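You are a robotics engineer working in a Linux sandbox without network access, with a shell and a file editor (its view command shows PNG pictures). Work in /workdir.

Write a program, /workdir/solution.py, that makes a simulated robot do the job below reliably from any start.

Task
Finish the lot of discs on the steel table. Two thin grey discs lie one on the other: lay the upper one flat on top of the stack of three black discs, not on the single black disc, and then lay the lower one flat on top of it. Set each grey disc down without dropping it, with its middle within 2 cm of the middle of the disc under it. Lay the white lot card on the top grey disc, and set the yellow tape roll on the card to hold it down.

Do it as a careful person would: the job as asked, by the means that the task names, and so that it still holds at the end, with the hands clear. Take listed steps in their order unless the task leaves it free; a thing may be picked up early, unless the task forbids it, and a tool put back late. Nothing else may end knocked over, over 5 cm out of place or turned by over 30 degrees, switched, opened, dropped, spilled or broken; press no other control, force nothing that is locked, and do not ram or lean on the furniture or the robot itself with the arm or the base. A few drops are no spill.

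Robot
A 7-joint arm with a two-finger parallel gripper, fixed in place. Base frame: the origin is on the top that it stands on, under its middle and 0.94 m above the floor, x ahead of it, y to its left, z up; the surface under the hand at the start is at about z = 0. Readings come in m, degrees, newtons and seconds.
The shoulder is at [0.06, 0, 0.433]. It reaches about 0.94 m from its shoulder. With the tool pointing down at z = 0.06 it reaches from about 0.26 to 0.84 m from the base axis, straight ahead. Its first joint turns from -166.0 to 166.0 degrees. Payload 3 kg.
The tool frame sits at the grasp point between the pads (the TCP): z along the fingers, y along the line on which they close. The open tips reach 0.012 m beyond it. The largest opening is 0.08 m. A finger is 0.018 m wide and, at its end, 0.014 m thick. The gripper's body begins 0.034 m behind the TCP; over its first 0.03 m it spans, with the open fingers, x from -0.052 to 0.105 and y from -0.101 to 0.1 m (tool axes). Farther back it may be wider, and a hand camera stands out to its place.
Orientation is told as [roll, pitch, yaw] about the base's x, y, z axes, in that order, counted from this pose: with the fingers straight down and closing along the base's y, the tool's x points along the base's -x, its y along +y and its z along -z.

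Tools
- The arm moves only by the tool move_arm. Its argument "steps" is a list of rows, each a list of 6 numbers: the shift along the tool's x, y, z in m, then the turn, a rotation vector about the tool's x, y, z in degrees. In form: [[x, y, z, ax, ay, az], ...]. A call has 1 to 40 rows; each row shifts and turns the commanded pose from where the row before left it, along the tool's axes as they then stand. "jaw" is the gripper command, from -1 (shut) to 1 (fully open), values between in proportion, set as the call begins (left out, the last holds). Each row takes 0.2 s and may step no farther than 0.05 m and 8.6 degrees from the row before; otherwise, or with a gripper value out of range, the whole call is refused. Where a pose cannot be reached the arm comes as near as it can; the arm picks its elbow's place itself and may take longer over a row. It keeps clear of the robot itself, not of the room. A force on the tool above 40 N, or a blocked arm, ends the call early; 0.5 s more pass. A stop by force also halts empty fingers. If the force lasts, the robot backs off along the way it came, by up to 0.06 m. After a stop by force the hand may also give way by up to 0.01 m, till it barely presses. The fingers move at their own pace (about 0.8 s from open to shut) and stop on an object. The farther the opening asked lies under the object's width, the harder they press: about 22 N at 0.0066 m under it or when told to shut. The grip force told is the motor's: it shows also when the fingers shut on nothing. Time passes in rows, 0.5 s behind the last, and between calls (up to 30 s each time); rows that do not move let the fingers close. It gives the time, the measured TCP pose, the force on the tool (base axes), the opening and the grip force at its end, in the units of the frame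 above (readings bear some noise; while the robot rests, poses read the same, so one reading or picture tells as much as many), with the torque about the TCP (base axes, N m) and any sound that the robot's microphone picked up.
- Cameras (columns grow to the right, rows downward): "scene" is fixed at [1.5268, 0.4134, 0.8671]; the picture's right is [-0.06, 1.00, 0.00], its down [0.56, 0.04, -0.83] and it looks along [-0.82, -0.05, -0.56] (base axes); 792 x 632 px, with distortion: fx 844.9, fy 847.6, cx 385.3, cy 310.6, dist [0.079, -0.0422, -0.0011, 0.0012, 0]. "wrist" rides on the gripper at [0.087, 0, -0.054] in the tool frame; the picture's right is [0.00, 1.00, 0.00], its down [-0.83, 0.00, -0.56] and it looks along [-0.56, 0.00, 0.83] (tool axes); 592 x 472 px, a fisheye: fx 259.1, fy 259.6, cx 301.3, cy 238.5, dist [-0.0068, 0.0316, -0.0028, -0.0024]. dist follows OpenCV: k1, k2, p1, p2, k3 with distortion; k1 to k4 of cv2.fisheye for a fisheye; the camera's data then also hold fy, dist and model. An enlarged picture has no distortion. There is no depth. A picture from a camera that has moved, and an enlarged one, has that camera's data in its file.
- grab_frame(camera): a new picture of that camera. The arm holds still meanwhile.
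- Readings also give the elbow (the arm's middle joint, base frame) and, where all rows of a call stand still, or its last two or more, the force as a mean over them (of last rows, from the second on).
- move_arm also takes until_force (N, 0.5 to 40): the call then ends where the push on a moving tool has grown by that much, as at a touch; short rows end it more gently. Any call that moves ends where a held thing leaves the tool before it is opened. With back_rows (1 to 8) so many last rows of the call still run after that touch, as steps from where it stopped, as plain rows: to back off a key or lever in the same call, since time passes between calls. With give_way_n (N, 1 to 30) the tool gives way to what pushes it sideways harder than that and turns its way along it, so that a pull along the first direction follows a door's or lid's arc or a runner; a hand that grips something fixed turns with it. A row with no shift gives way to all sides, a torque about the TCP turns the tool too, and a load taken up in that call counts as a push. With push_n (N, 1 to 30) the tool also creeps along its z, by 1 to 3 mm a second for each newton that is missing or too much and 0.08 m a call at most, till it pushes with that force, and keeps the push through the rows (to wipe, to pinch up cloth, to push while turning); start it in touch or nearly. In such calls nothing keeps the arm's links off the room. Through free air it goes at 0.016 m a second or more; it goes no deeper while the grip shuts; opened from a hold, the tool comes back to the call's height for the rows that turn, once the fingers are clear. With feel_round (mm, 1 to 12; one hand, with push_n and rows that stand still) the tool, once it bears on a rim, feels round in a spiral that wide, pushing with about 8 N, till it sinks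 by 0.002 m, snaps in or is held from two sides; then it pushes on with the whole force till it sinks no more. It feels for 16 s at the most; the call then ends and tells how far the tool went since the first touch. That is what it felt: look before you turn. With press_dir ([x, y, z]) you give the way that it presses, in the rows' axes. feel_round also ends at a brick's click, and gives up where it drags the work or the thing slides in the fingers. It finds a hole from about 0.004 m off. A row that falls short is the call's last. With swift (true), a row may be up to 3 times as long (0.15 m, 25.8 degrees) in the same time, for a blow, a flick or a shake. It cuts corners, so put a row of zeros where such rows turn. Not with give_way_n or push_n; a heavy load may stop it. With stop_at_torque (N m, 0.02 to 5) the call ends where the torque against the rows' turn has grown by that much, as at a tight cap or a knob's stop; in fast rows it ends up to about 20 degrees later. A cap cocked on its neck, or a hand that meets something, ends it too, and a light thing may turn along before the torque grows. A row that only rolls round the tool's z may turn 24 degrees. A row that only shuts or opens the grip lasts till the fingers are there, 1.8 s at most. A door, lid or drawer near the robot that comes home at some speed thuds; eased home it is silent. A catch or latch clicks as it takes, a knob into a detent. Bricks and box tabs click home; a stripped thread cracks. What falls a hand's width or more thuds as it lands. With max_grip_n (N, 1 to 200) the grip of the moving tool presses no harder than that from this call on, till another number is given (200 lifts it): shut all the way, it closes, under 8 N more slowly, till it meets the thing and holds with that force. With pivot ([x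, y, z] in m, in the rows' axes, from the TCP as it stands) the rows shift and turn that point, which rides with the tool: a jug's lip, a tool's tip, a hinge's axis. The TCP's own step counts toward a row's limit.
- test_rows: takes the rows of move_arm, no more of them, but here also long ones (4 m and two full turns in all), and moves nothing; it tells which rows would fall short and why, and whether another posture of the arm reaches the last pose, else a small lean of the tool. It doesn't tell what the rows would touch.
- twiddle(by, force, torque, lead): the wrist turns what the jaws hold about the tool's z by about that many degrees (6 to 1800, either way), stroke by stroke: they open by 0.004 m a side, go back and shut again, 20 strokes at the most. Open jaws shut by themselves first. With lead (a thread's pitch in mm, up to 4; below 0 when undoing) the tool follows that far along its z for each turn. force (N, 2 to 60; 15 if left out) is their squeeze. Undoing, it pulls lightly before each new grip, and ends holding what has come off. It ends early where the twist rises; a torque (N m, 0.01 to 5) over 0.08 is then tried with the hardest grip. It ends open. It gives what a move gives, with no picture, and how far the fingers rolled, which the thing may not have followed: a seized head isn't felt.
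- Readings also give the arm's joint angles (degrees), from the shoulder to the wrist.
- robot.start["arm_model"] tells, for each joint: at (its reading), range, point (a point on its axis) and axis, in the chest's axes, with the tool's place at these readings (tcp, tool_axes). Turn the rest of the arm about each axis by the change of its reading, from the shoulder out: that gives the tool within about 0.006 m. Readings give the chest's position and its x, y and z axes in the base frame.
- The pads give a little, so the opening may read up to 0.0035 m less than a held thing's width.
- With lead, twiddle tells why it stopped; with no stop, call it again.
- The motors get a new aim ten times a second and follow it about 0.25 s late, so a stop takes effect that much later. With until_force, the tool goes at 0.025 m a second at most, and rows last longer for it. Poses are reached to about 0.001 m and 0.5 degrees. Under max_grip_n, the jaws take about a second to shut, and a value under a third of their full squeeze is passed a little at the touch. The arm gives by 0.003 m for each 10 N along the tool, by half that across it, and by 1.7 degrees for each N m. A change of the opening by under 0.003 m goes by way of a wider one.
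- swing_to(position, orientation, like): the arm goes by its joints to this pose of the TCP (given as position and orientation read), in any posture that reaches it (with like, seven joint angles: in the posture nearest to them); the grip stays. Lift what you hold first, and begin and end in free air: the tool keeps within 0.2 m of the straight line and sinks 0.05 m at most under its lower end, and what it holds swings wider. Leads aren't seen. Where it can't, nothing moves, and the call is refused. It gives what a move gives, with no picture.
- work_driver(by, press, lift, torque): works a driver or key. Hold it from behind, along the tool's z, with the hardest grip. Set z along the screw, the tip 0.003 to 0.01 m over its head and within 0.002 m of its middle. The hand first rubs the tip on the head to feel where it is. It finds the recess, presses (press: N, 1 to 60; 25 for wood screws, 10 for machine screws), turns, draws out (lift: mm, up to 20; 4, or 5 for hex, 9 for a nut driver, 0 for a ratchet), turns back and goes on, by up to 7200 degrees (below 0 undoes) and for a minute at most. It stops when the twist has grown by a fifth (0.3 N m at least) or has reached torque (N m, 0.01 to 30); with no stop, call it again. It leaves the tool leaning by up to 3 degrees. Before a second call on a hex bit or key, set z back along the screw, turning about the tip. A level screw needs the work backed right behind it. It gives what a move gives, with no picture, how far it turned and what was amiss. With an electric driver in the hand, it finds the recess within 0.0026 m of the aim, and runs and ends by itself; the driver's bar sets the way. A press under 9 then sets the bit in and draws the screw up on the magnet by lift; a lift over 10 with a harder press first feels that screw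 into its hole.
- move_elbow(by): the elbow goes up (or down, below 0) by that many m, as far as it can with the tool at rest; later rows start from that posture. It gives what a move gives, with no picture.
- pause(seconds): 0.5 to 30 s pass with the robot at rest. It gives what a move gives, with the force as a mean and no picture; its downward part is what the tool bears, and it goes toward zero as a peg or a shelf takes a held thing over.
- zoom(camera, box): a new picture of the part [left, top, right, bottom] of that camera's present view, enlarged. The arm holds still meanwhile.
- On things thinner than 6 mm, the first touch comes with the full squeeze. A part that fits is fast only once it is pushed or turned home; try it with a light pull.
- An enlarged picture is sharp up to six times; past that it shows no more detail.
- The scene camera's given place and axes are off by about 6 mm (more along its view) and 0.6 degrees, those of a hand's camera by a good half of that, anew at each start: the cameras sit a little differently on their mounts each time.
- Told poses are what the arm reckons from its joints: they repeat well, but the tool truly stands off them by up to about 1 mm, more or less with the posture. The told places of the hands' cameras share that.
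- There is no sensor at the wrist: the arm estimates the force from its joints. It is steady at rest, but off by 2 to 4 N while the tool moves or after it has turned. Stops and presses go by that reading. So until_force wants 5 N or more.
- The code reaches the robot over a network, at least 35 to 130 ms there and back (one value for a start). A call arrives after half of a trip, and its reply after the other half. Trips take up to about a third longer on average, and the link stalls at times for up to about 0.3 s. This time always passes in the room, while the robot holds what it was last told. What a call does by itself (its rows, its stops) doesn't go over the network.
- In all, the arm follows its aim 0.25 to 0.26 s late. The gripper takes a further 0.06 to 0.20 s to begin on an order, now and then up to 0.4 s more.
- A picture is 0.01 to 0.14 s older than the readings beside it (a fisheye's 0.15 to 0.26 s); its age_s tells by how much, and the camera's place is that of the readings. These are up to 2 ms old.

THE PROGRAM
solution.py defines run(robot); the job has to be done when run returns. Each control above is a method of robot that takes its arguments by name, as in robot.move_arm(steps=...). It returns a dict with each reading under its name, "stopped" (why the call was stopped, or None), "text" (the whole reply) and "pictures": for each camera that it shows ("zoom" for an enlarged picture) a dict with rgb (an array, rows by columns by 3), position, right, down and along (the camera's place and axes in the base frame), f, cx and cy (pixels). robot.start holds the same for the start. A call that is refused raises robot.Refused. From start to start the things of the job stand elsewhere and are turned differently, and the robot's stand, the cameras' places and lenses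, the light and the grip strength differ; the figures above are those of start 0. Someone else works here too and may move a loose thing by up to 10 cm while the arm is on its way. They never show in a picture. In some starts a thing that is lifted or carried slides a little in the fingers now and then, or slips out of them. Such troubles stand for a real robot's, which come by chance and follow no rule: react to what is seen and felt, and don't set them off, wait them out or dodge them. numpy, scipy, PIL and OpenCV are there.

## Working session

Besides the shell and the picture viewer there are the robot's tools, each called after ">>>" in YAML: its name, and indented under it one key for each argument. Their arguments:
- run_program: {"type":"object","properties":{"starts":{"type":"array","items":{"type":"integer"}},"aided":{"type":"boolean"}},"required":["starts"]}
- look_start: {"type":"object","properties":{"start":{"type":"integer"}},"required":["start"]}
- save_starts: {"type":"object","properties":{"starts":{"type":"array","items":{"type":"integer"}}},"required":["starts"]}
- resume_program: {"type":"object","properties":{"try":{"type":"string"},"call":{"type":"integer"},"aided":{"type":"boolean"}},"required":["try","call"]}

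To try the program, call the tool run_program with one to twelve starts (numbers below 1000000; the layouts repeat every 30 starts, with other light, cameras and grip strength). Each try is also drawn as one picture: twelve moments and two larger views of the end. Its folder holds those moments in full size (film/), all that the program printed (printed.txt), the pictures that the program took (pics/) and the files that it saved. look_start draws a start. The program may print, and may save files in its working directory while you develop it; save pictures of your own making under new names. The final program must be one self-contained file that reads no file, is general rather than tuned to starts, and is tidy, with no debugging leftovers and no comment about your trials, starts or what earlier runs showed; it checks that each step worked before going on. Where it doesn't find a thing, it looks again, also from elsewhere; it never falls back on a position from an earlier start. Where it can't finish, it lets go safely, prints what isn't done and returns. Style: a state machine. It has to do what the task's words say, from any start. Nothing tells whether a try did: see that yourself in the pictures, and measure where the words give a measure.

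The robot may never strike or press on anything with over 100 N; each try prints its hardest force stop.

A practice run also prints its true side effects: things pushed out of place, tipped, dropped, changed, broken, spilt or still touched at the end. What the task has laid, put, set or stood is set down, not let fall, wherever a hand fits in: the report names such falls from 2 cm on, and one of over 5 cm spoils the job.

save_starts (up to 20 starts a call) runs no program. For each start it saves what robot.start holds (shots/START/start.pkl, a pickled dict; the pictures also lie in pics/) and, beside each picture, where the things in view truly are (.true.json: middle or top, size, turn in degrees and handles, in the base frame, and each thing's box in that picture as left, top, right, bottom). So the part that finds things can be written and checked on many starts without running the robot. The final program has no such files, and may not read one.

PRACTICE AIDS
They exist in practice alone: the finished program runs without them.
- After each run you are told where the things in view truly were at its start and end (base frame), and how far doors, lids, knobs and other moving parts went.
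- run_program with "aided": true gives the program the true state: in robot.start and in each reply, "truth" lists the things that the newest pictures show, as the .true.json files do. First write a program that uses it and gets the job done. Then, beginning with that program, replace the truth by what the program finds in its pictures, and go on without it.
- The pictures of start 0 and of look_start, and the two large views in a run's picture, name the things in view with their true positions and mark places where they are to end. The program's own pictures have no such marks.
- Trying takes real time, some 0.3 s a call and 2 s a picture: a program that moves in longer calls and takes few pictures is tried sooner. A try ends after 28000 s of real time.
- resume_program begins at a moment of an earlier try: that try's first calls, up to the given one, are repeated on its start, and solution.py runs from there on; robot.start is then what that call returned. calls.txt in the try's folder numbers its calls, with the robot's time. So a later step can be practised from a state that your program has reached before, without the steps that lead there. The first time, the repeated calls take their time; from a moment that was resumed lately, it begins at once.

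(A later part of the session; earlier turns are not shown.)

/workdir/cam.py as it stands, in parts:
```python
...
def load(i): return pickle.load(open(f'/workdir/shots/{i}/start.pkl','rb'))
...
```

View /workdir/runs/024_start660012/film.png

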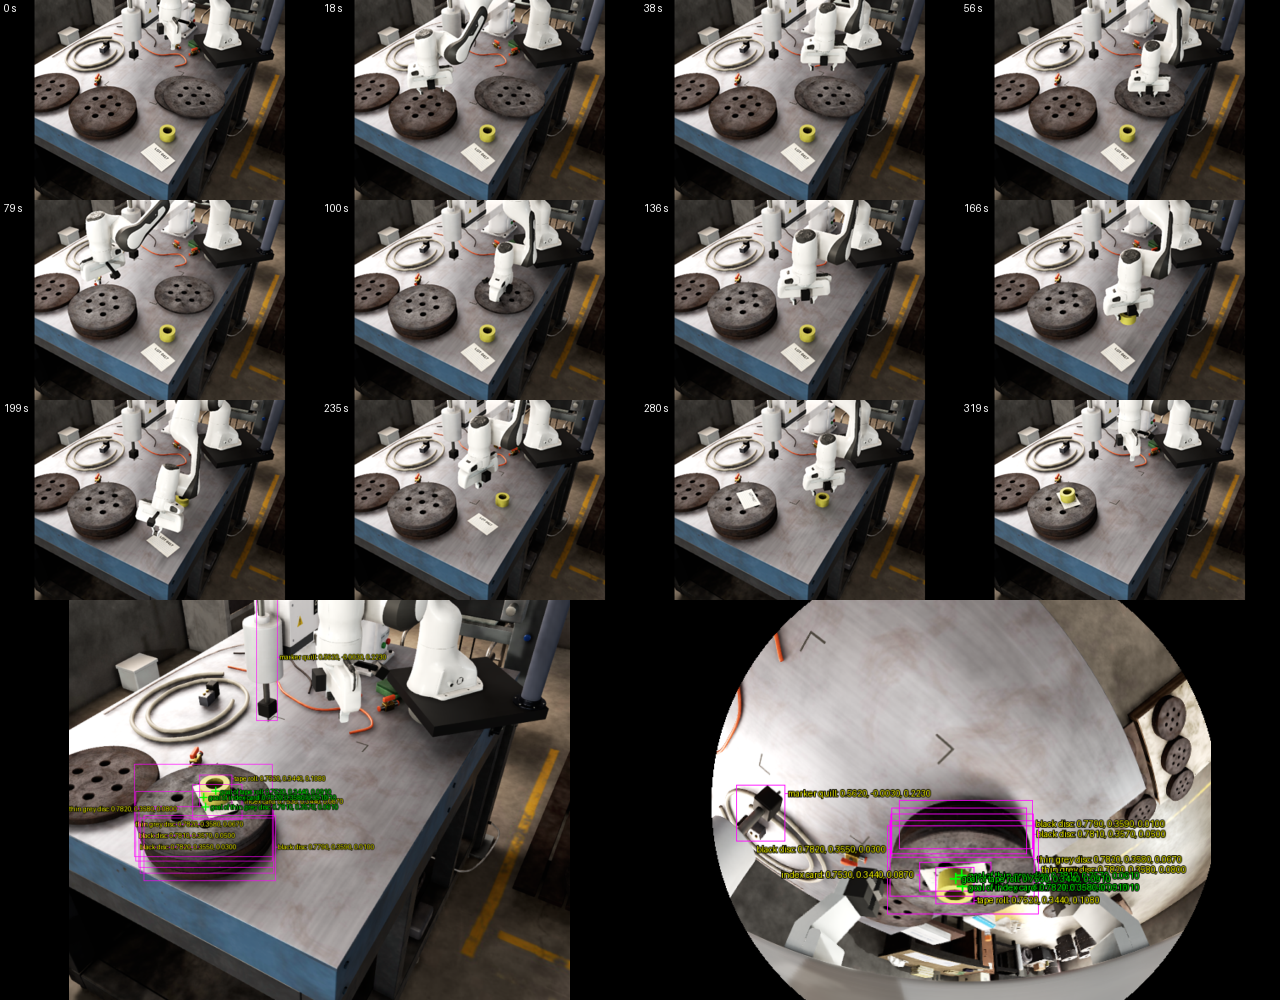

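View /workdir/runs/024_start780008/film.png

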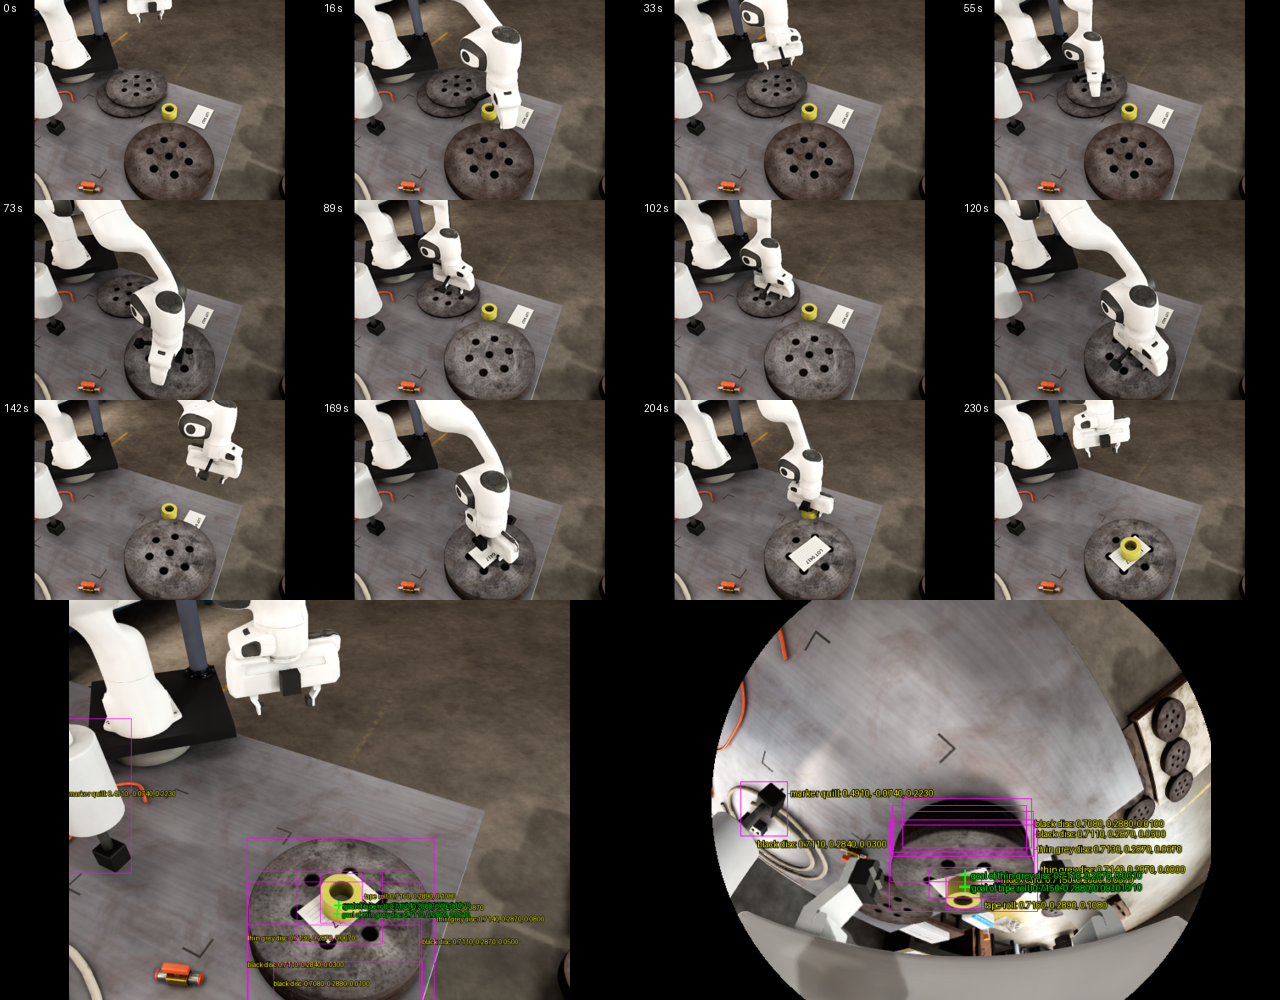

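View /workdir/runs/024_start870005/film.png

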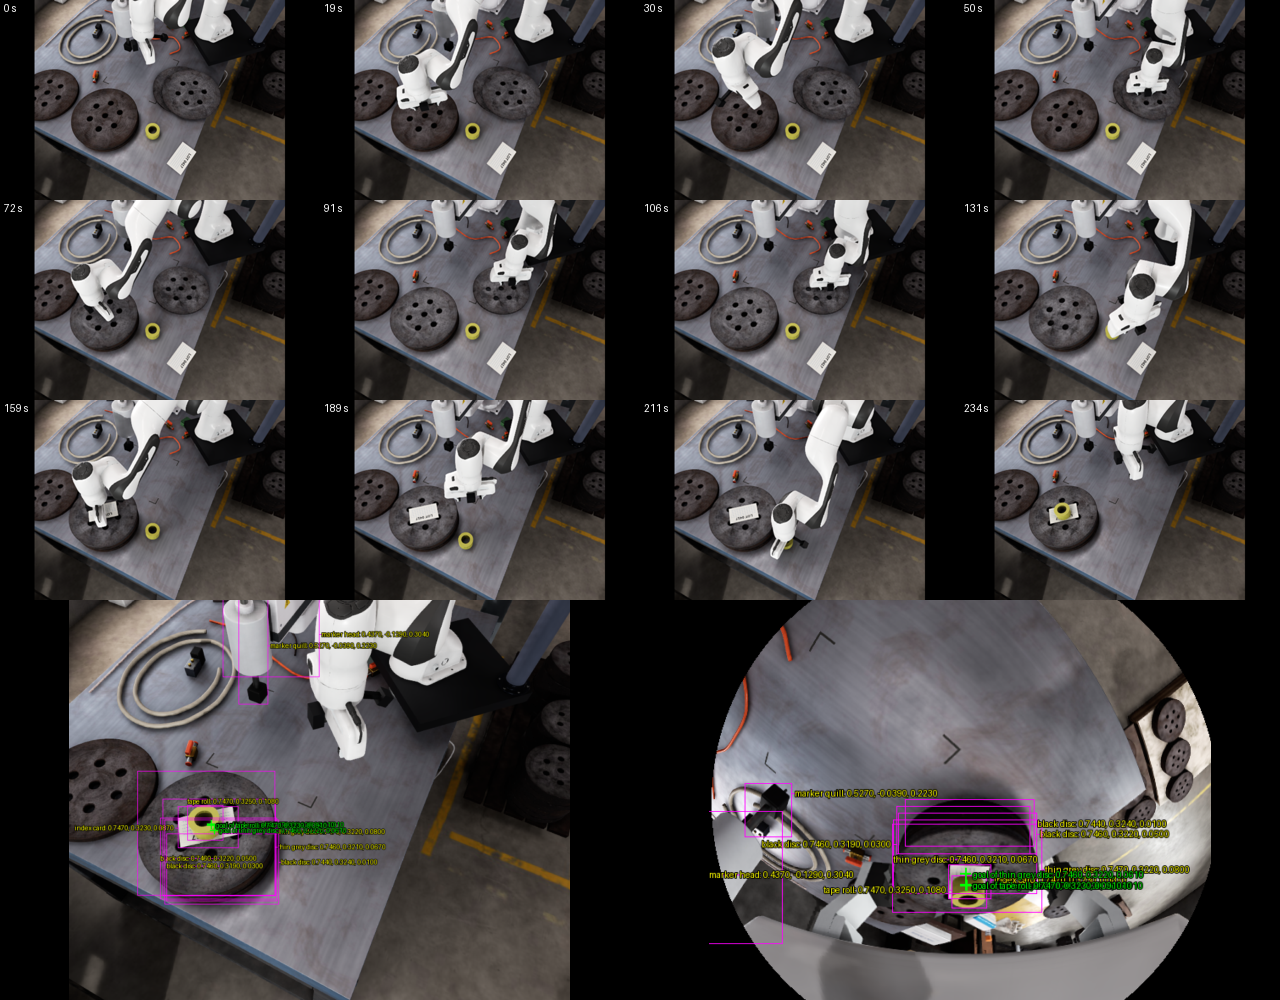

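>>> run_program:
  starts: [648424,944516,961813,605342,638200,873729,873509,788664,632262,634997,570898,572616]

```text
start 648424: the program ran to its end; ended at 218 s after 117 calls; force stops 0; side effects: none; picture: runs/025_start648424/film.png
truly, at the start (base frame, m): thin grey disc middle [0.29, 0.318, 0.02], turned -135.0 degrees; black disc middle [0.746, 0.322, 0.05], turned -125.0 degrees; thin grey disc middle [0.325, 0.269, 0.007], turned -135.0 degrees; index card middle [0.527, 0.558, 0.001], turned 40.0 degrees; tape roll middle [0.491, 0.426, 0.02], turned -84.0 degrees; marker quill middle [0.527, -0.039, 0.223], slid to -0.0 (shut 0.0, open 0.055); air valve middle [0.75, 0.042, 0.023], turned -115.0 degrees; black disc middle [0.746, 0.319, 0.03], turned -125.0 degrees; black disc middle [0.744, 0.324, 0.01], turned -127.0 degrees; marker head middle [0.437, -0.129, 0.304], turned to 0.0 degrees (shut -100.0, open 100.0); black disc middle [1.004, 0.071, 0.01], turned -105.0 degrees
truly, at the end (base frame, m): thin grey disc middle [0.747, 0.321, 0.067], turned 175.0 degrees; black disc middle [0.746, 0.322, 0.05], turned -125.0 degrees; thin grey disc middle [0.748, 0.322, 0.08], turned -65.0 degrees; index card middle [0.749, 0.322, 0.087], turned 10.0 degrees; tape roll middle [0.747, 0.32, 0.108], turned -104.0 degrees; marker quill middle [0.527, -0.039, 0.223], slid to -0.0 (shut 0.0, open 0.055); black disc middle [0.746, 0.319, 0.03], turned -125.0 degrees; black disc middle [0.744, 0.324, 0.01], turned -127.0 degrees
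truly, parts that move: marker quill slides from 0 (shut) to 55 (open) mm: -0 at the start, -0 to -0 on the way, -0 at the end; marker head turns from -100 (shut) to 100 (open) degrees: 0 at the start, 0 to 0 on the way, 0 at the end
The lot is finished.

start 944516: the program ran to its end; ended at 308 s after 159 calls; force stops 0; side effects: none; picture: runs/025_start944516/film.png
truly, at the start (base frame, m): thin grey disc middle [0.325, 0.354, 0.02], turned -135.0 degrees; black disc middle [0.781, 0.357, 0.05], turned -125.0 degrees; thin grey disc middle [0.361, 0.304, 0.007], turned -135.0 degrees; index card middle [0.633, 0.617, 0.001], turned -25.0 degrees; tape roll middle [0.543, 0.519, 0.02], turned -46.0 degrees
truly, at the end (base frame, m): thin grey disc middle [0.781, 0.357, 0.067], turned 86.0 degrees; black disc middle [0.781, 0.357, 0.05], turned -125.0 degrees; thin grey disc middle [0.78, 0.356, 0.08], turned -93.0 degrees; index card middle [0.755, 0.345, 0.087], turned -33.0 degrees; tape roll middle [0.754, 0.344, 0.108], turned -62.0 degrees; marker quill middle [0.562, -0.003, 0.223], slid to -0.0 (shut 0.0, open 0.055); black disc middle [0.782, 0.355, 0.03], turned -125.0 degrees; black disc middle [0.779, 0.359, 0.01], turned -127.0 degrees; marker head middle [0.472, -0.093, 0.304], turned to 0.0 degrees (shut -100.0, open 100.0)
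truly, parts that move: marker quill slides from 0 (shut) to 55 (open) mm: -0 at the start, -0 to -0 on the way, -0 at the end; marker head turns from -100 (shut) to 100 (open) degrees: 0 at the start, 0 to 0 on the way, 0 at the end
The lot is finished.

start 961813: the program ran to its end; ended at 244 s after 132 calls; force stops 0; side effects: none; picture: runs/025_start961813/film.png
truly, at the start (base frame, m): thin grey disc middle [0.29, 0.318, 0.02], turned -135.0 degrees; black disc middle [0.746, 0.322, 0.05], turned -125.0 degrees; thin grey disc middle [0.325, 0.269, 0.007], turned -135.0 degrees; index card middle [0.575, 0.648, 0.001], turned 148.0 degrees; tape roll middle [0.54, 0.163, 0.02], turned -60.0 degrees; marker quill middle [0.527, -0.039, 0.223], slid to -0.0 (shut 0.0, open 0.055); black disc middle [0.746, 0.319, 0.03], turned -125.0 degrees; black disc middle [0.744, 0.324, 0.01], turned -127.0 degrees; marker head middle [0.437, -0.129, 0.304], turned to 0.0 degrees (shut -100.0, open 100.0); marker pilot tube middle [0.461, -0.104, 0.45]
truly, at the end (base frame, m): thin grey disc middle [0.747, 0.322, 0.067], turned 175.0 degrees; black disc middle [0.746, 0.322, 0.05], turned -125.0 degrees; thin grey disc middle [0.747, 0.323, 0.08], turned -155.0 degrees; index card middle [0.747, 0.323, 0.087], turned 115.0 degrees; tape roll middle [0.747, 0.323, 0.108], turned -50.0 degrees; marker quill middle [0.527, -0.039, 0.223], slid to -0.0 (shut 0.0, open 0.055); black disc middle [0.746, 0.319, 0.03], turned -125.0 degrees; black disc middle [0.744, 0.324, 0.01], turned -127.0 degrees; marker head middle [0.437, -0.129, 0.304], turned to 0.0 degrees (shut -100.0, open 100.0)
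truly, parts that move: marker quill slides from 0 (shut) to 55 (open) mm: -0 at the start, -0 to -0 on the way, -0 at the end; marker head turns from -100 (shut) to 100 (open) degrees: 0 at the start, 0 to 0 on the way, 0 at the end
The lot is finished.

start 605342: the program ran to its end; ended at 221 s after 128 calls; force stops 0; side effects: none; picture: runs/025_start605342/film.png
truly, at the start (base frame, m): thin grey disc middle [0.254, 0.283, 0.02], turned -135.0 degrees; black disc middle [0.711, 0.287, 0.05], turned -125.0 degrees; thin grey disc middle [0.29, 0.233, 0.007], turned -135.0 degrees; index card middle [0.528, 0.516, 0.001], turned -100.0 degrees; tape roll middle [0.366, 0.502, 0.02], turned -36.0 degrees
truly, at the end (base frame, m): thin grey disc middle [0.712, 0.287, 0.067], turned -156.0 degrees; black disc middle [0.711, 0.287, 0.05], turned -125.0 degrees; thin grey disc middle [0.713, 0.288, 0.08], turned -156.0 degrees; index card middle [0.713, 0.287, 0.087], turned -126.0 degrees; tape roll middle [0.713, 0.288, 0.108], turned -71.0 degrees; marker quill middle [0.491, -0.074, 0.223], slid to -0.0 (shut 0.0, open 0.055); black disc middle [0.711, 0.284, 0.03], turned -125.0 degrees; black disc middle [0.708, 0.288, 0.01], turned -127.0 degrees; marker head middle [0.402, -0.164, 0.304], turned to 0.0 degrees (shut -100.0, open 100.0)
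truly, parts that move: marker quill slides from 0 (shut) to 55 (open) mm: -0 at the start, -0 to -0 on the way, -0 at the end; marker head turns from -100 (shut) to 100 (open) degrees: 0 at the start, 0 to 0 on the way, 0 at the end
TAKE: the tape roll is no longer where it was seen
The lot is finished.

start 638200: the program ran to its end; ended at 217 s after 118 calls; force stops 0; side effects: none; picture: runs/025_start638200/film.png
truly, at the start (base frame, m): thin grey disc middle [0.325, 0.354, 0.02], turned -135.0 degrees; black disc middle [0.781, 0.357, 0.05], turned -125.0 degrees; thin grey disc middle [0.361, 0.304, 0.007], turned -135.0 degrees; index card middle [0.515, 0.61, 0.001], turned 82.0 degrees; tape roll middle [0.566, 0.497, 0.02], turned -136.0 degrees; marker quill middle [0.562, -0.004, 0.223], slid to -0.0 (shut 0.0, open 0.055); marker head middle [0.472, -0.093, 0.304], turned to 0.0 degrees (shut -100.0, open 100.0)
truly, at the end (base frame, m): thin grey disc middle [0.781, 0.357, 0.067], turned 86.0 degrees; black disc middle [0.781, 0.357, 0.05], turned -125.0 degrees; thin grey disc middle [0.781, 0.356, 0.08], turned 26.0 degrees; index card middle [0.755, 0.341, 0.087], turned 56.0 degrees; tape roll middle [0.756, 0.341, 0.108], turned -155.0 degrees; marker quill middle [0.562, -0.004, 0.223], slid to -0.0 (shut 0.0, open 0.055); black disc middle [0.782, 0.355, 0.03], turned -125.0 degrees; black disc middle [0.779, 0.359, 0.01], turned -127.0 degrees
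truly, parts that move: marker quill slides from 0 (shut) to 55 (open) mm: -0 at the start, -0 to -0 on the way, -0 at the end; marker head turns from -100 (shut) to 100 (open) degrees: 0 at the start, 0 to 0 on the way, 0 at the end
The lot is finished.

start 873729: the program ran to its end; ended at 214 s after 117 calls; force stops 0; side effects: none; picture: runs/025_start873729/film.png
truly, at the start (base frame, m): thin grey disc middle [0.254, 0.283, 0.02], turned -135.0 degrees; black disc middle [0.711, 0.287, 0.05], turned -125.0 degrees; thin grey disc middle [0.29, 0.233, 0.007], turned -135.0 degrees; index card middle [0.403, 0.477, 0.001], turned -26.0 degrees; tape roll middle [0.481, 0.34, 0.02], turned -135.0 degrees; marker quill middle [0.491, -0.074, 0.223], slid to -0.0 (shut 0.0, open 0.055); marker head middle [0.402, -0.164, 0.304], turned to 0.0 degrees (shut -100.0, open 100.0); black disc middle [0.711, 0.284, 0.03], turned -125.0 degrees; black disc middle [0.708, 0.288, 0.01], turned -127.0 degrees; air valve middle [0.714, 0.007, 0.023], turned -115.0 degrees
truly, at the end (base frame, m): thin grey disc middle [0.712, 0.286, 0.067], turned -156.0 degrees; black disc middle [0.711, 0.287, 0.05], turned -125.0 degrees; thin grey disc middle [0.715, 0.287, 0.08], turned -156.0 degrees; index card middle [0.717, 0.286, 0.087], turned -52.0 degrees; tape roll middle [0.715, 0.288, 0.108], turned -156.0 degrees; marker quill middle [0.491, -0.074, 0.223], slid to -0.0 (shut 0.0, open 0.055); black disc middle [0.711, 0.284, 0.03], turned -125.0 degrees; black disc middle [0.708, 0.288, 0.01], turned -127.0 degrees
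truly, parts that move: marker quill slides from 0 (shut) to 55 (open) mm: -0 at the start, -0 to -0 on the way, -0 at the end; marker head turns from -100 (shut) to 100 (open) degrees: 0 at the start, 0 to 0 on the way, 0 at the end
The lot is finished.

start 873509: the program ran to its end; ended at 220 s after 118 calls; force stops 0; side effects: none; picture: runs/025_start873509/film.png
truly, at the start (base frame, m): thin grey disc middle [0.29, 0.318, 0.02], turned -135.0 degrees; black disc middle [0.746, 0.322, 0.05], turned -125.0 degrees; thin grey disc middle [0.325, 0.269, 0.007], turned -135.0 degrees; index card middle [0.502, 0.586, 0.001], turned -24.0 degrees; tape roll middle [0.461, 0.458, 0.02], turned 142.0 degrees; marker quill middle [0.527, -0.039, 0.223], slid to -0.0 (shut 0.0, open 0.055); air valve middle [0.75, 0.043, 0.023], turned -115.0 degrees; black disc middle [0.746, 0.319, 0.03], turned -125.0 degrees; black disc middle [0.744, 0.324, 0.01], turned -127.0 degrees; marker head middle [0.437, -0.129, 0.304], turned to 0.0 degrees (shut -100.0, open 100.0); black disc middle [1.004, 0.071, 0.01], turned -105.0 degrees
truly, at the end (base frame, m): thin grey disc middle [0.747, 0.322, 0.067], turned 175.0 degrees; black disc middle [0.746, 0.322, 0.05], turned -125.0 degrees; thin grey disc middle [0.746, 0.322, 0.08], turned -155.0 degrees; index card middle [0.749, 0.321, 0.087], turned -50.0 degrees; tape roll middle [0.748, 0.322, 0.108], turned 122.0 degrees; marker quill middle [0.527, -0.039, 0.223], slid to -0.0 (shut 0.0, open 0.055); black disc middle [0.746, 0.319, 0.03], turned -125.0 degrees; black disc middle [0.744, 0.324, 0.01], turned -127.0 degrees; marker head middle [0.437, -0.129, 0.304], turned to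 0.0 degrees (shut -100.0, open 100.0)
truly, parts that move: marker quill slides from 0 (shut) to 55 (open) mm: -0 at the start, -0 to -0 on the way, -0 at the end; marker head turns from -100 (shut) to 100 (open) degrees: 0 at the start, 0 to 0 on the way, 0 at the end
The lot is finished.

start 788664: the program ran to its end; ended at 216 s after 117 calls; force stops 0; side effects: none; picture: runs/025_start788664/film.png
truly, at the start (base frame, m): thin grey disc middle [0.254, 0.283, 0.02], turned -135.0 degrees; black disc middle [0.711, 0.287, 0.05], turned -125.0 degrees; thin grey disc middle [0.29, 0.233, 0.007], turned -135.0 degrees; index card middle [0.549, 0.625, 0.001], turned 61.0 degrees; tape roll middle [0.431, 0.51, 0.02], turned 105.0 degrees; marker quill middle [0.491, -0.074, 0.223], slid to -0.0 (shut 0.0, open 0.055); black disc middle [0.711, 0.284, 0.03], turned -125.0 degrees
truly, at the end (base frame, m): thin grey disc middle [0.713, 0.286, 0.067], turned -156.0 degrees; black disc middle [0.711, 0.287, 0.05], turned -125.0 degrees; thin grey disc middle [0.715, 0.286, 0.08], turned -156.0 degrees; index card middle [0.716, 0.287, 0.087], turned 24.0 degrees; tape roll middle [0.716, 0.286, 0.108], turned 69.0 degrees; marker quill middle [0.491, -0.074, 0.223], slid to -0.0 (shut 0.0, open 0.055); black disc middle [0.711, 0.284, 0.03], turned -125.0 degrees; black disc middle [0.708, 0.288, 0.01], turned -127.0 degrees; marker head middle [0.402, -0.164, 0.304], turned to 0.0 degrees (shut -100.0, open 100.0)
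truly, parts that move: marker quill slides from 0 (shut) to 55 (open) mm: -0 at the start, -0 to -0 on the way, -0 at the end; marker head turns from -100 (shut) to 100 (open) degrees: 0 at the start, 0 to 0 on the way, 0 at the end
The lot is finished.

start 632262: the program ran to its end; ended at 297 s after 160 calls; force stops 0; side effects: none; picture: runs/025_start632262/film.png
truly, at the start (base frame, m): thin grey disc middle [0.325, 0.354, 0.02], turned -135.0 degrees; black disc middle [0.781, 0.357, 0.05], turned -125.0 degrees; thin grey disc middle [0.361, 0.304, 0.007], turned -135.0 degrees; index card middle [0.6, 0.66, 0.001], turned 117.0 degrees; tape roll middle [0.53, 0.564, 0.02], turned 48.0 degrees; marker quill middle [0.562, -0.003, 0.223], slid to -0.0 (shut 0.0, open 0.055); marker head middle [0.472, -0.093, 0.304], turned to 0.0 degrees (shut -100.0, open 100.0)
truly, at the end (base frame, m): thin grey disc middle [0.782, 0.358, 0.067], turned 86.0 degrees; black disc middle [0.781, 0.357, 0.05], turned -125.0 degrees; thin grey disc middle [0.783, 0.358, 0.08], turned 27.0 degrees; index card middle [0.754, 0.342, 0.087], turned 86.0 degrees; tape roll middle [0.755, 0.343, 0.108], turned 30.0 degrees; marker quill middle [0.562, -0.003, 0.223], slid to -0.0 (shut 0.0, open 0.055); black disc middle [0.782, 0.355, 0.03], turned -125.0 degrees; black disc middle [0.779, 0.359, 0.01], turned -127.0 degrees
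truly, parts that move: marker quill slides from 0 (shut) to 55 (open) mm: -0 at the start, -0 to -0 on the way, -0 at the end; marker head turns from -100 (shut) to 100 (open) degrees: 0 at the start, 0 to 0 on the way, 0 at the end
The lot is finished.

start 634997: the program ran to its end; ended at 213 s after 118 calls; force stops 0; side effects: none; picture: runs/025_start634997/film.png
truly, at the start (base frame, m): thin grey disc middle [0.254, 0.283, 0.02], turned -135.0 degrees; black disc middle [0.711, 0.287, 0.05], turned -125.0 degrees; thin grey disc middle [0.29, 0.233, 0.007], turned -135.0 degrees; index card middle [0.479, 0.438, 0.001], turned -162.0 degrees; tape roll middle [0.402, 0.56, 0.02], turned 130.0 degrees; marker quill middle [0.491, -0.074, 0.223], slid to -0.0 (shut 0.0, open 0.055); air valve middle [0.714, 0.007, 0.023], turned -115.0 degrees; marker head middle [0.402, -0.164, 0.304], turned to 0.0 degrees (shut -100.0, open 100.0); marker pilot tube middle [0.426, -0.14, 0.45]; air hose middle [0.706, -0.308, 0.007]; solenoid valve middle [0.635, -0.341, 0.025], turned -125.0 degrees; black disc middle [0.969, 0.036, 0.01], turned -105.0 degrees; black disc middle [0.711, 0.284, 0.03], turned -125.0 degrees; black disc middle [0.708, 0.288, 0.01], turned -127.0 degrees
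truly, at the end (base frame, m): thin grey disc middle [0.713, 0.287, 0.067], turned -156.0 degrees; black disc middle [0.711, 0.287, 0.05], turned -125.0 degrees; thin grey disc middle [0.714, 0.289, 0.08], turned -157.0 degrees; index card middle [0.714, 0.289, 0.087], turned 174.0 degrees; tape roll middle [0.715, 0.288, 0.108], turned 94.0 degrees; marker quill middle [0.491, -0.074, 0.223], slid to -0.0 (shut 0.0, open 0.055); black disc middle [0.711, 0.284, 0.03], turned -125.0 degrees; black disc middle [0.708, 0.288, 0.01], turned -127.0 degrees; marker head middle [0.402, -0.164, 0.304], turned to 0.0 degrees (shut -100.0, open 100.0)
truly, parts that move: marker quill slides from 0 (shut) to 55 (open) mm: -0 at the start, -0 to -0 on the way, -0 at the end; marker head turns from -100 (shut) to 100 (open) degrees: 0 at the start, 0 to 0 on the way, 0 at the end
The lot is finished.

start 570898: the program ran to its end; ended at 239 s after 132 calls; force stops 0; side effects: none; picture: runs/025_start570898/film.png
truly, at the start (base frame, m): thin grey disc middle [0.29, 0.318, 0.02], turned -135.0 degrees; black disc middle [0.746, 0.322, 0.05], turned -125.0 degrees; thin grey disc middle [0.325, 0.269, 0.007], turned -135.0 degrees; index card middle [0.449, 0.562, 0.001], turned -143.0 degrees; tape roll middle [0.649, 0.554, 0.02], turned 130.0 degrees
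truly, at the end (base frame, m): thin grey disc middle [0.747, 0.323, 0.067], turned 175.0 degrees; black disc middle [0.746, 0.322, 0.05], turned -125.0 degrees; thin grey disc middle [0.748, 0.324, 0.08], turned 175.0 degrees; index card middle [0.748, 0.323, 0.087], turned -170.0 degrees; tape roll middle [0.749, 0.327, 0.108], turned 114.0 degrees; marker quill middle [0.527, -0.039, 0.223], slid to -0.0 (shut 0.0, open 0.055); black disc middle [0.746, 0.319, 0.03], turned -125.0 degrees; black disc middle [0.744, 0.324, 0.01], turned -127.0 degrees; marker head middle [0.437, -0.129, 0.304], turned to 0.0 degrees (shut -100.0, open 100.0); marker pilot tube middle [0.461, -0.104, 0.45]
truly, parts that move: marker quill slides from 0 (shut) to 55 (open) mm: -0 at the start, -0 to -0 on the way, -0 at the end; marker head turns from -100 (shut) to 100 (open) degrees: 0 at the start, 0 to 0 on the way, 0 at the end
TAKE: the fingers did not get hold of the lot card
The lot is finished.

start 572616: the program ran to its end; ended at 220 s after 118 calls; force stops 0; side effects: none; picture: runs/025_start572616/film.png
truly, at the start (base frame, m): thin grey disc middle [0.254, 0.283, 0.02], turned -135.0 degrees; black disc middle [0.711, 0.287, 0.05], turned -125.0 degrees; thin grey disc middle [0.29, 0.233, 0.007], turned -135.0 degrees; index card middle [0.465, 0.567, 0.001], turned -109.0 degrees; tape roll middle [0.487, 0.408, 0.02], turned -40.0 degrees
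truly, at the end (base frame, m): thin grey disc middle [0.713, 0.285, 0.067], turned -156.0 degrees; black disc middle [0.711, 0.287, 0.05], turned -125.0 degrees; thin grey disc middle [0.715, 0.284, 0.08], turned -156.0 degrees; index card middle [0.715, 0.283, 0.087], turned -142.0 degrees; tape roll middle [0.716, 0.285, 0.108], turned -62.0 degrees; marker quill middle [0.491, -0.074, 0.223], slid to -0.0 (shut 0.0, open 0.055); black disc middle [0.711, 0.284, 0.03], turned -125.0 degrees; black disc middle [0.708, 0.288, 0.01], turned -127.0 degrees; marker head middle [0.402, -0.164, 0.304], turned to 0.0 degrees (shut -100.0, open 100.0)
truly, parts that move: marker quill slides from 0 (shut) to 55 (open) mm: -0 at the start, -0 to -0 on the way, -0 at the end; marker head turns from -100 (shut) to 100 (open) degrees: 0 at the start, 0 to 0 on the way, 0 at the end
The lot is finished.
```

View /workdir/runs/025_start570898/film.png

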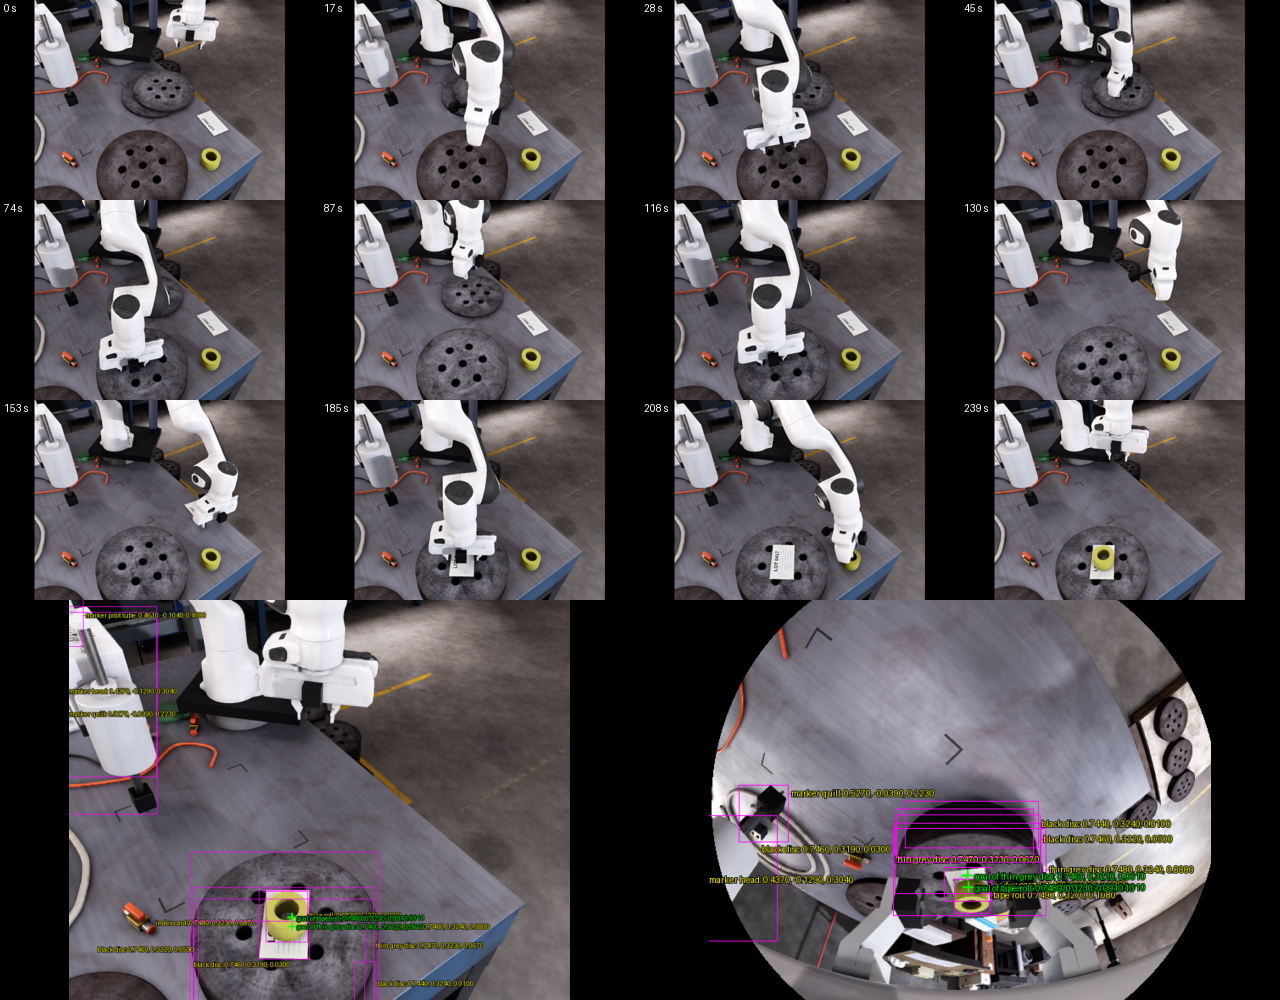

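View /workdir/runs/025_start605342/film.png

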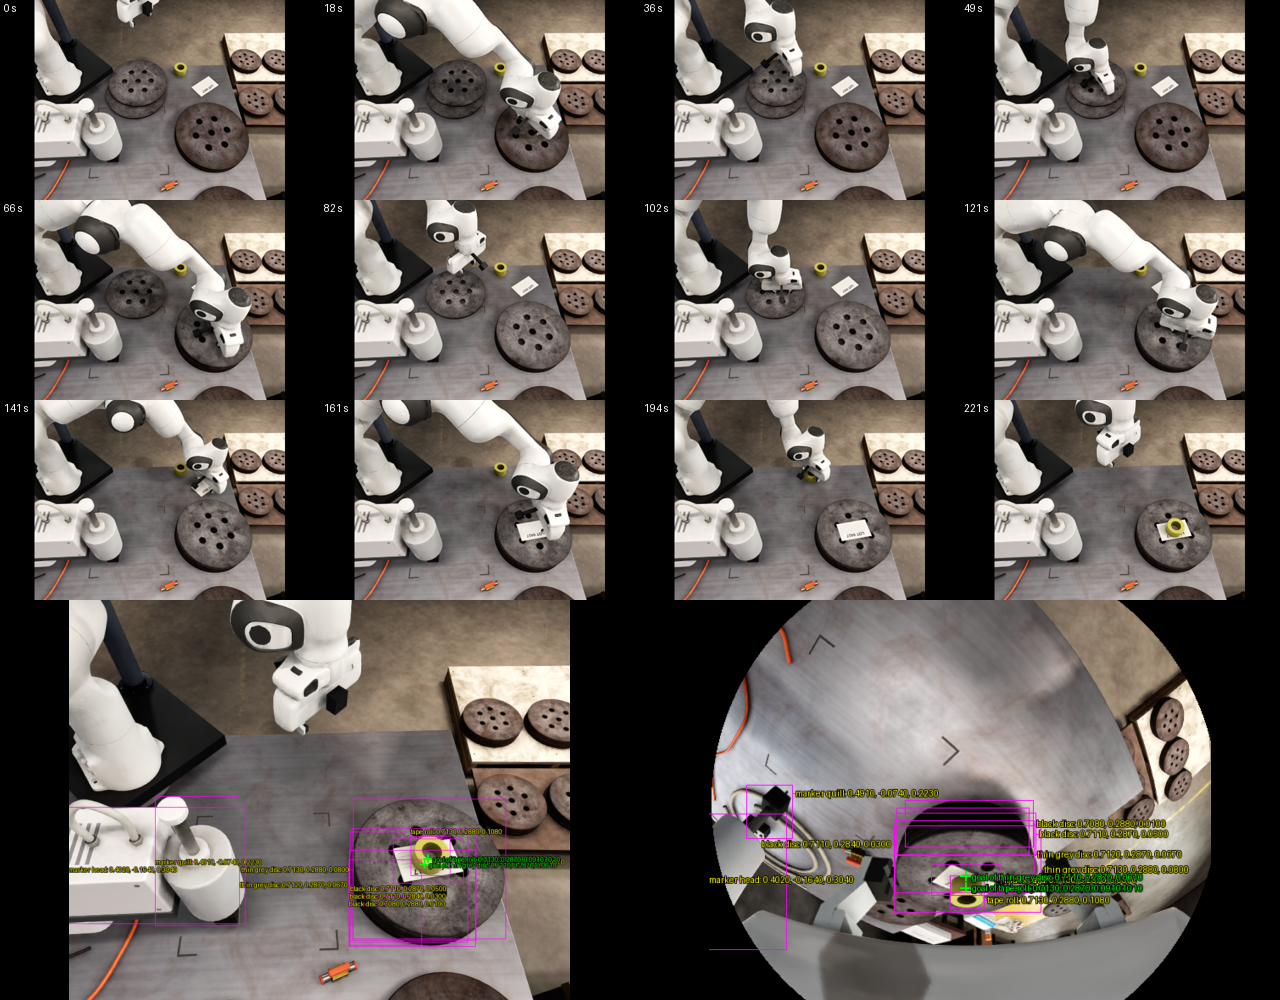

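```bash
cd /workdir && md5sum solution.py runs/025_start570898/solution.py && sed -n 70,112p runs/025_start570898/calls.txt | cut -c1-220; ls runs/025_start570898/pics | grep png | tr '\n' ' '
```

```text
e38cb3575db59edb430a26eab6b92221  solution.py
e38cb3575db59edb430a26eab6b92221  runs/025_start570898/solution.py
70 131.2 s pause
71 131.2 s grab_frame
72 133.7 s swing_to
73 134.8 s move_arm
74 137.2 s move_arm
75 138.3 s pause
76 138.3 s grab_frame
77 139.1 s move_arm
78 142.1 s move_arm
79 144.9 s move_arm
80 150.5 s move_arm
81 151.3 s move_arm
82 152.8 s move_arm
83 154.4 s move_arm
84 156.2 s move_arm
85 158.5 s swing_to
86 159.6 s pause
87 159.6 s grab_frame
88 162.2 s swing_to
89 162.9 s move_arm
90 165.3 s move_arm
91 166.4 s pause
92 166.4 s grab_frame
93 167.2 s move_arm
94 170.2 s move_arm
95 173.0 s move_arm
96 174.2 s move_arm
97 175.5 s move_arm
98 179.0 s move_arm
99 185.0 s move_arm
100 186.6 s move_arm
101 189.2 s move_arm
102 190.2 s move_arm
103 191.8 s move_arm
104 192.7 s move_arm
105 193.8 s pause
106 193.8 s grab_frame
107 194.6 s move_arm
108 196.8 s swing_to
109 197.9 s pause
110 197.9 s grab_frame
111 200.1 s swing_to
112 201.3 s move_arm
000_scene.png 000_wrist.png 005_wrist.png 009_wrist.png 014_wrist.png 017_wrist.png 022_wrist.png 026_wrist.png 031_wrist.png 037_wrist.png 055_wrist.png 060_wrist.png 066_wrist.png 084_wrist.png 089_wrist.png 095_wrist.png 108_wrist.png 114_wrist.png 130_wrist.png 135_wrist.png 140_wrist.png 157_wrist.png 159_wrist.png 
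```

```bash
cd /workdir && python3 - <<'E'
from PIL import Image
import json
d='runs/025_start570898/pics/'
n=['084','089','095','108','114']
ims=[Image.open(d+k+'_wrist.png') for k in n]
W,H=ims[0].size
m=Image.new('RGB',(W*3,H*2))
for i,im in enumerate(ims): m.paste(im,((i%3)*W,(i//3)*H))
m.save('v/miss570898.png')
for k in n:
    j=json.load(open(d+k+'_wrist.json')); print(k,j.get('position'),j.get('along'))
E
```

```text
084 [0.6847, 0.2557, 0.226] [0.5062, 0.2412, -0.8279]
089 [0.5024, 0.3851, 0.2536] [-0.1457, 0.5414, -0.828]
095 [0.3795, 0.5109, 0.1157] [0.4449, 0.3408, -0.8282]
108 [0.4951, 0.4036, 0.2539] [-0.1498, 0.5421, -0.8269]
114 [0.3208, 0.4484, 0.1158] [0.4454, 0.343, -0.827]
```

View /workdir/v/miss570898.png

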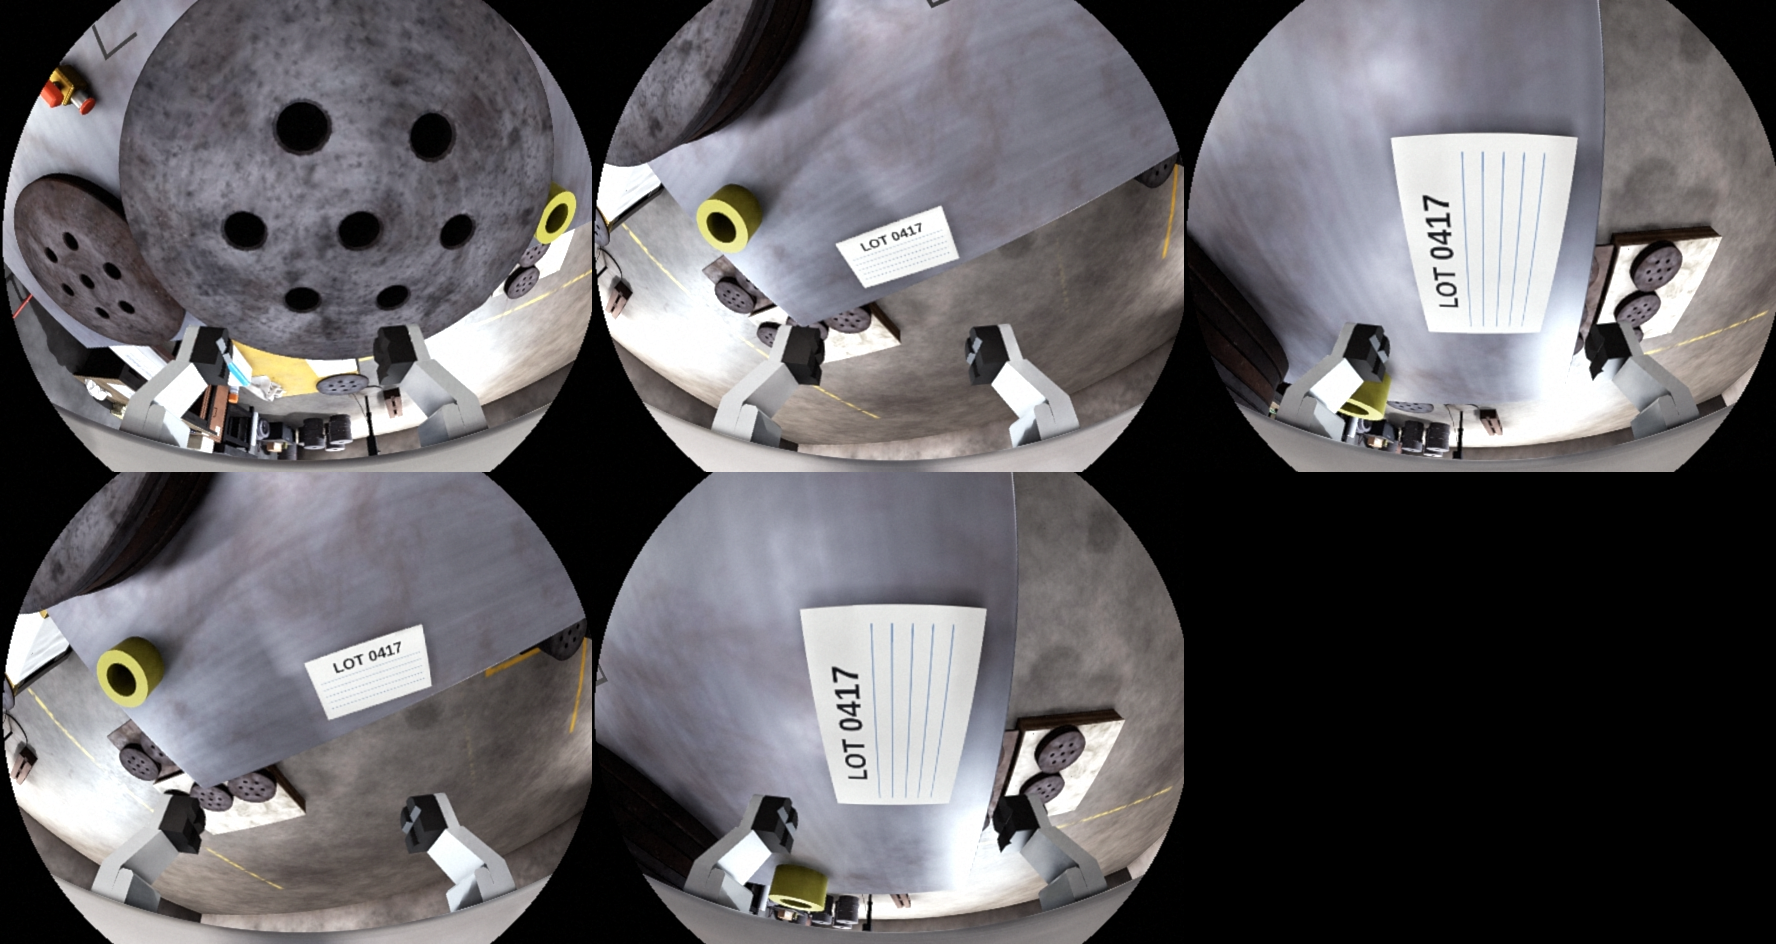

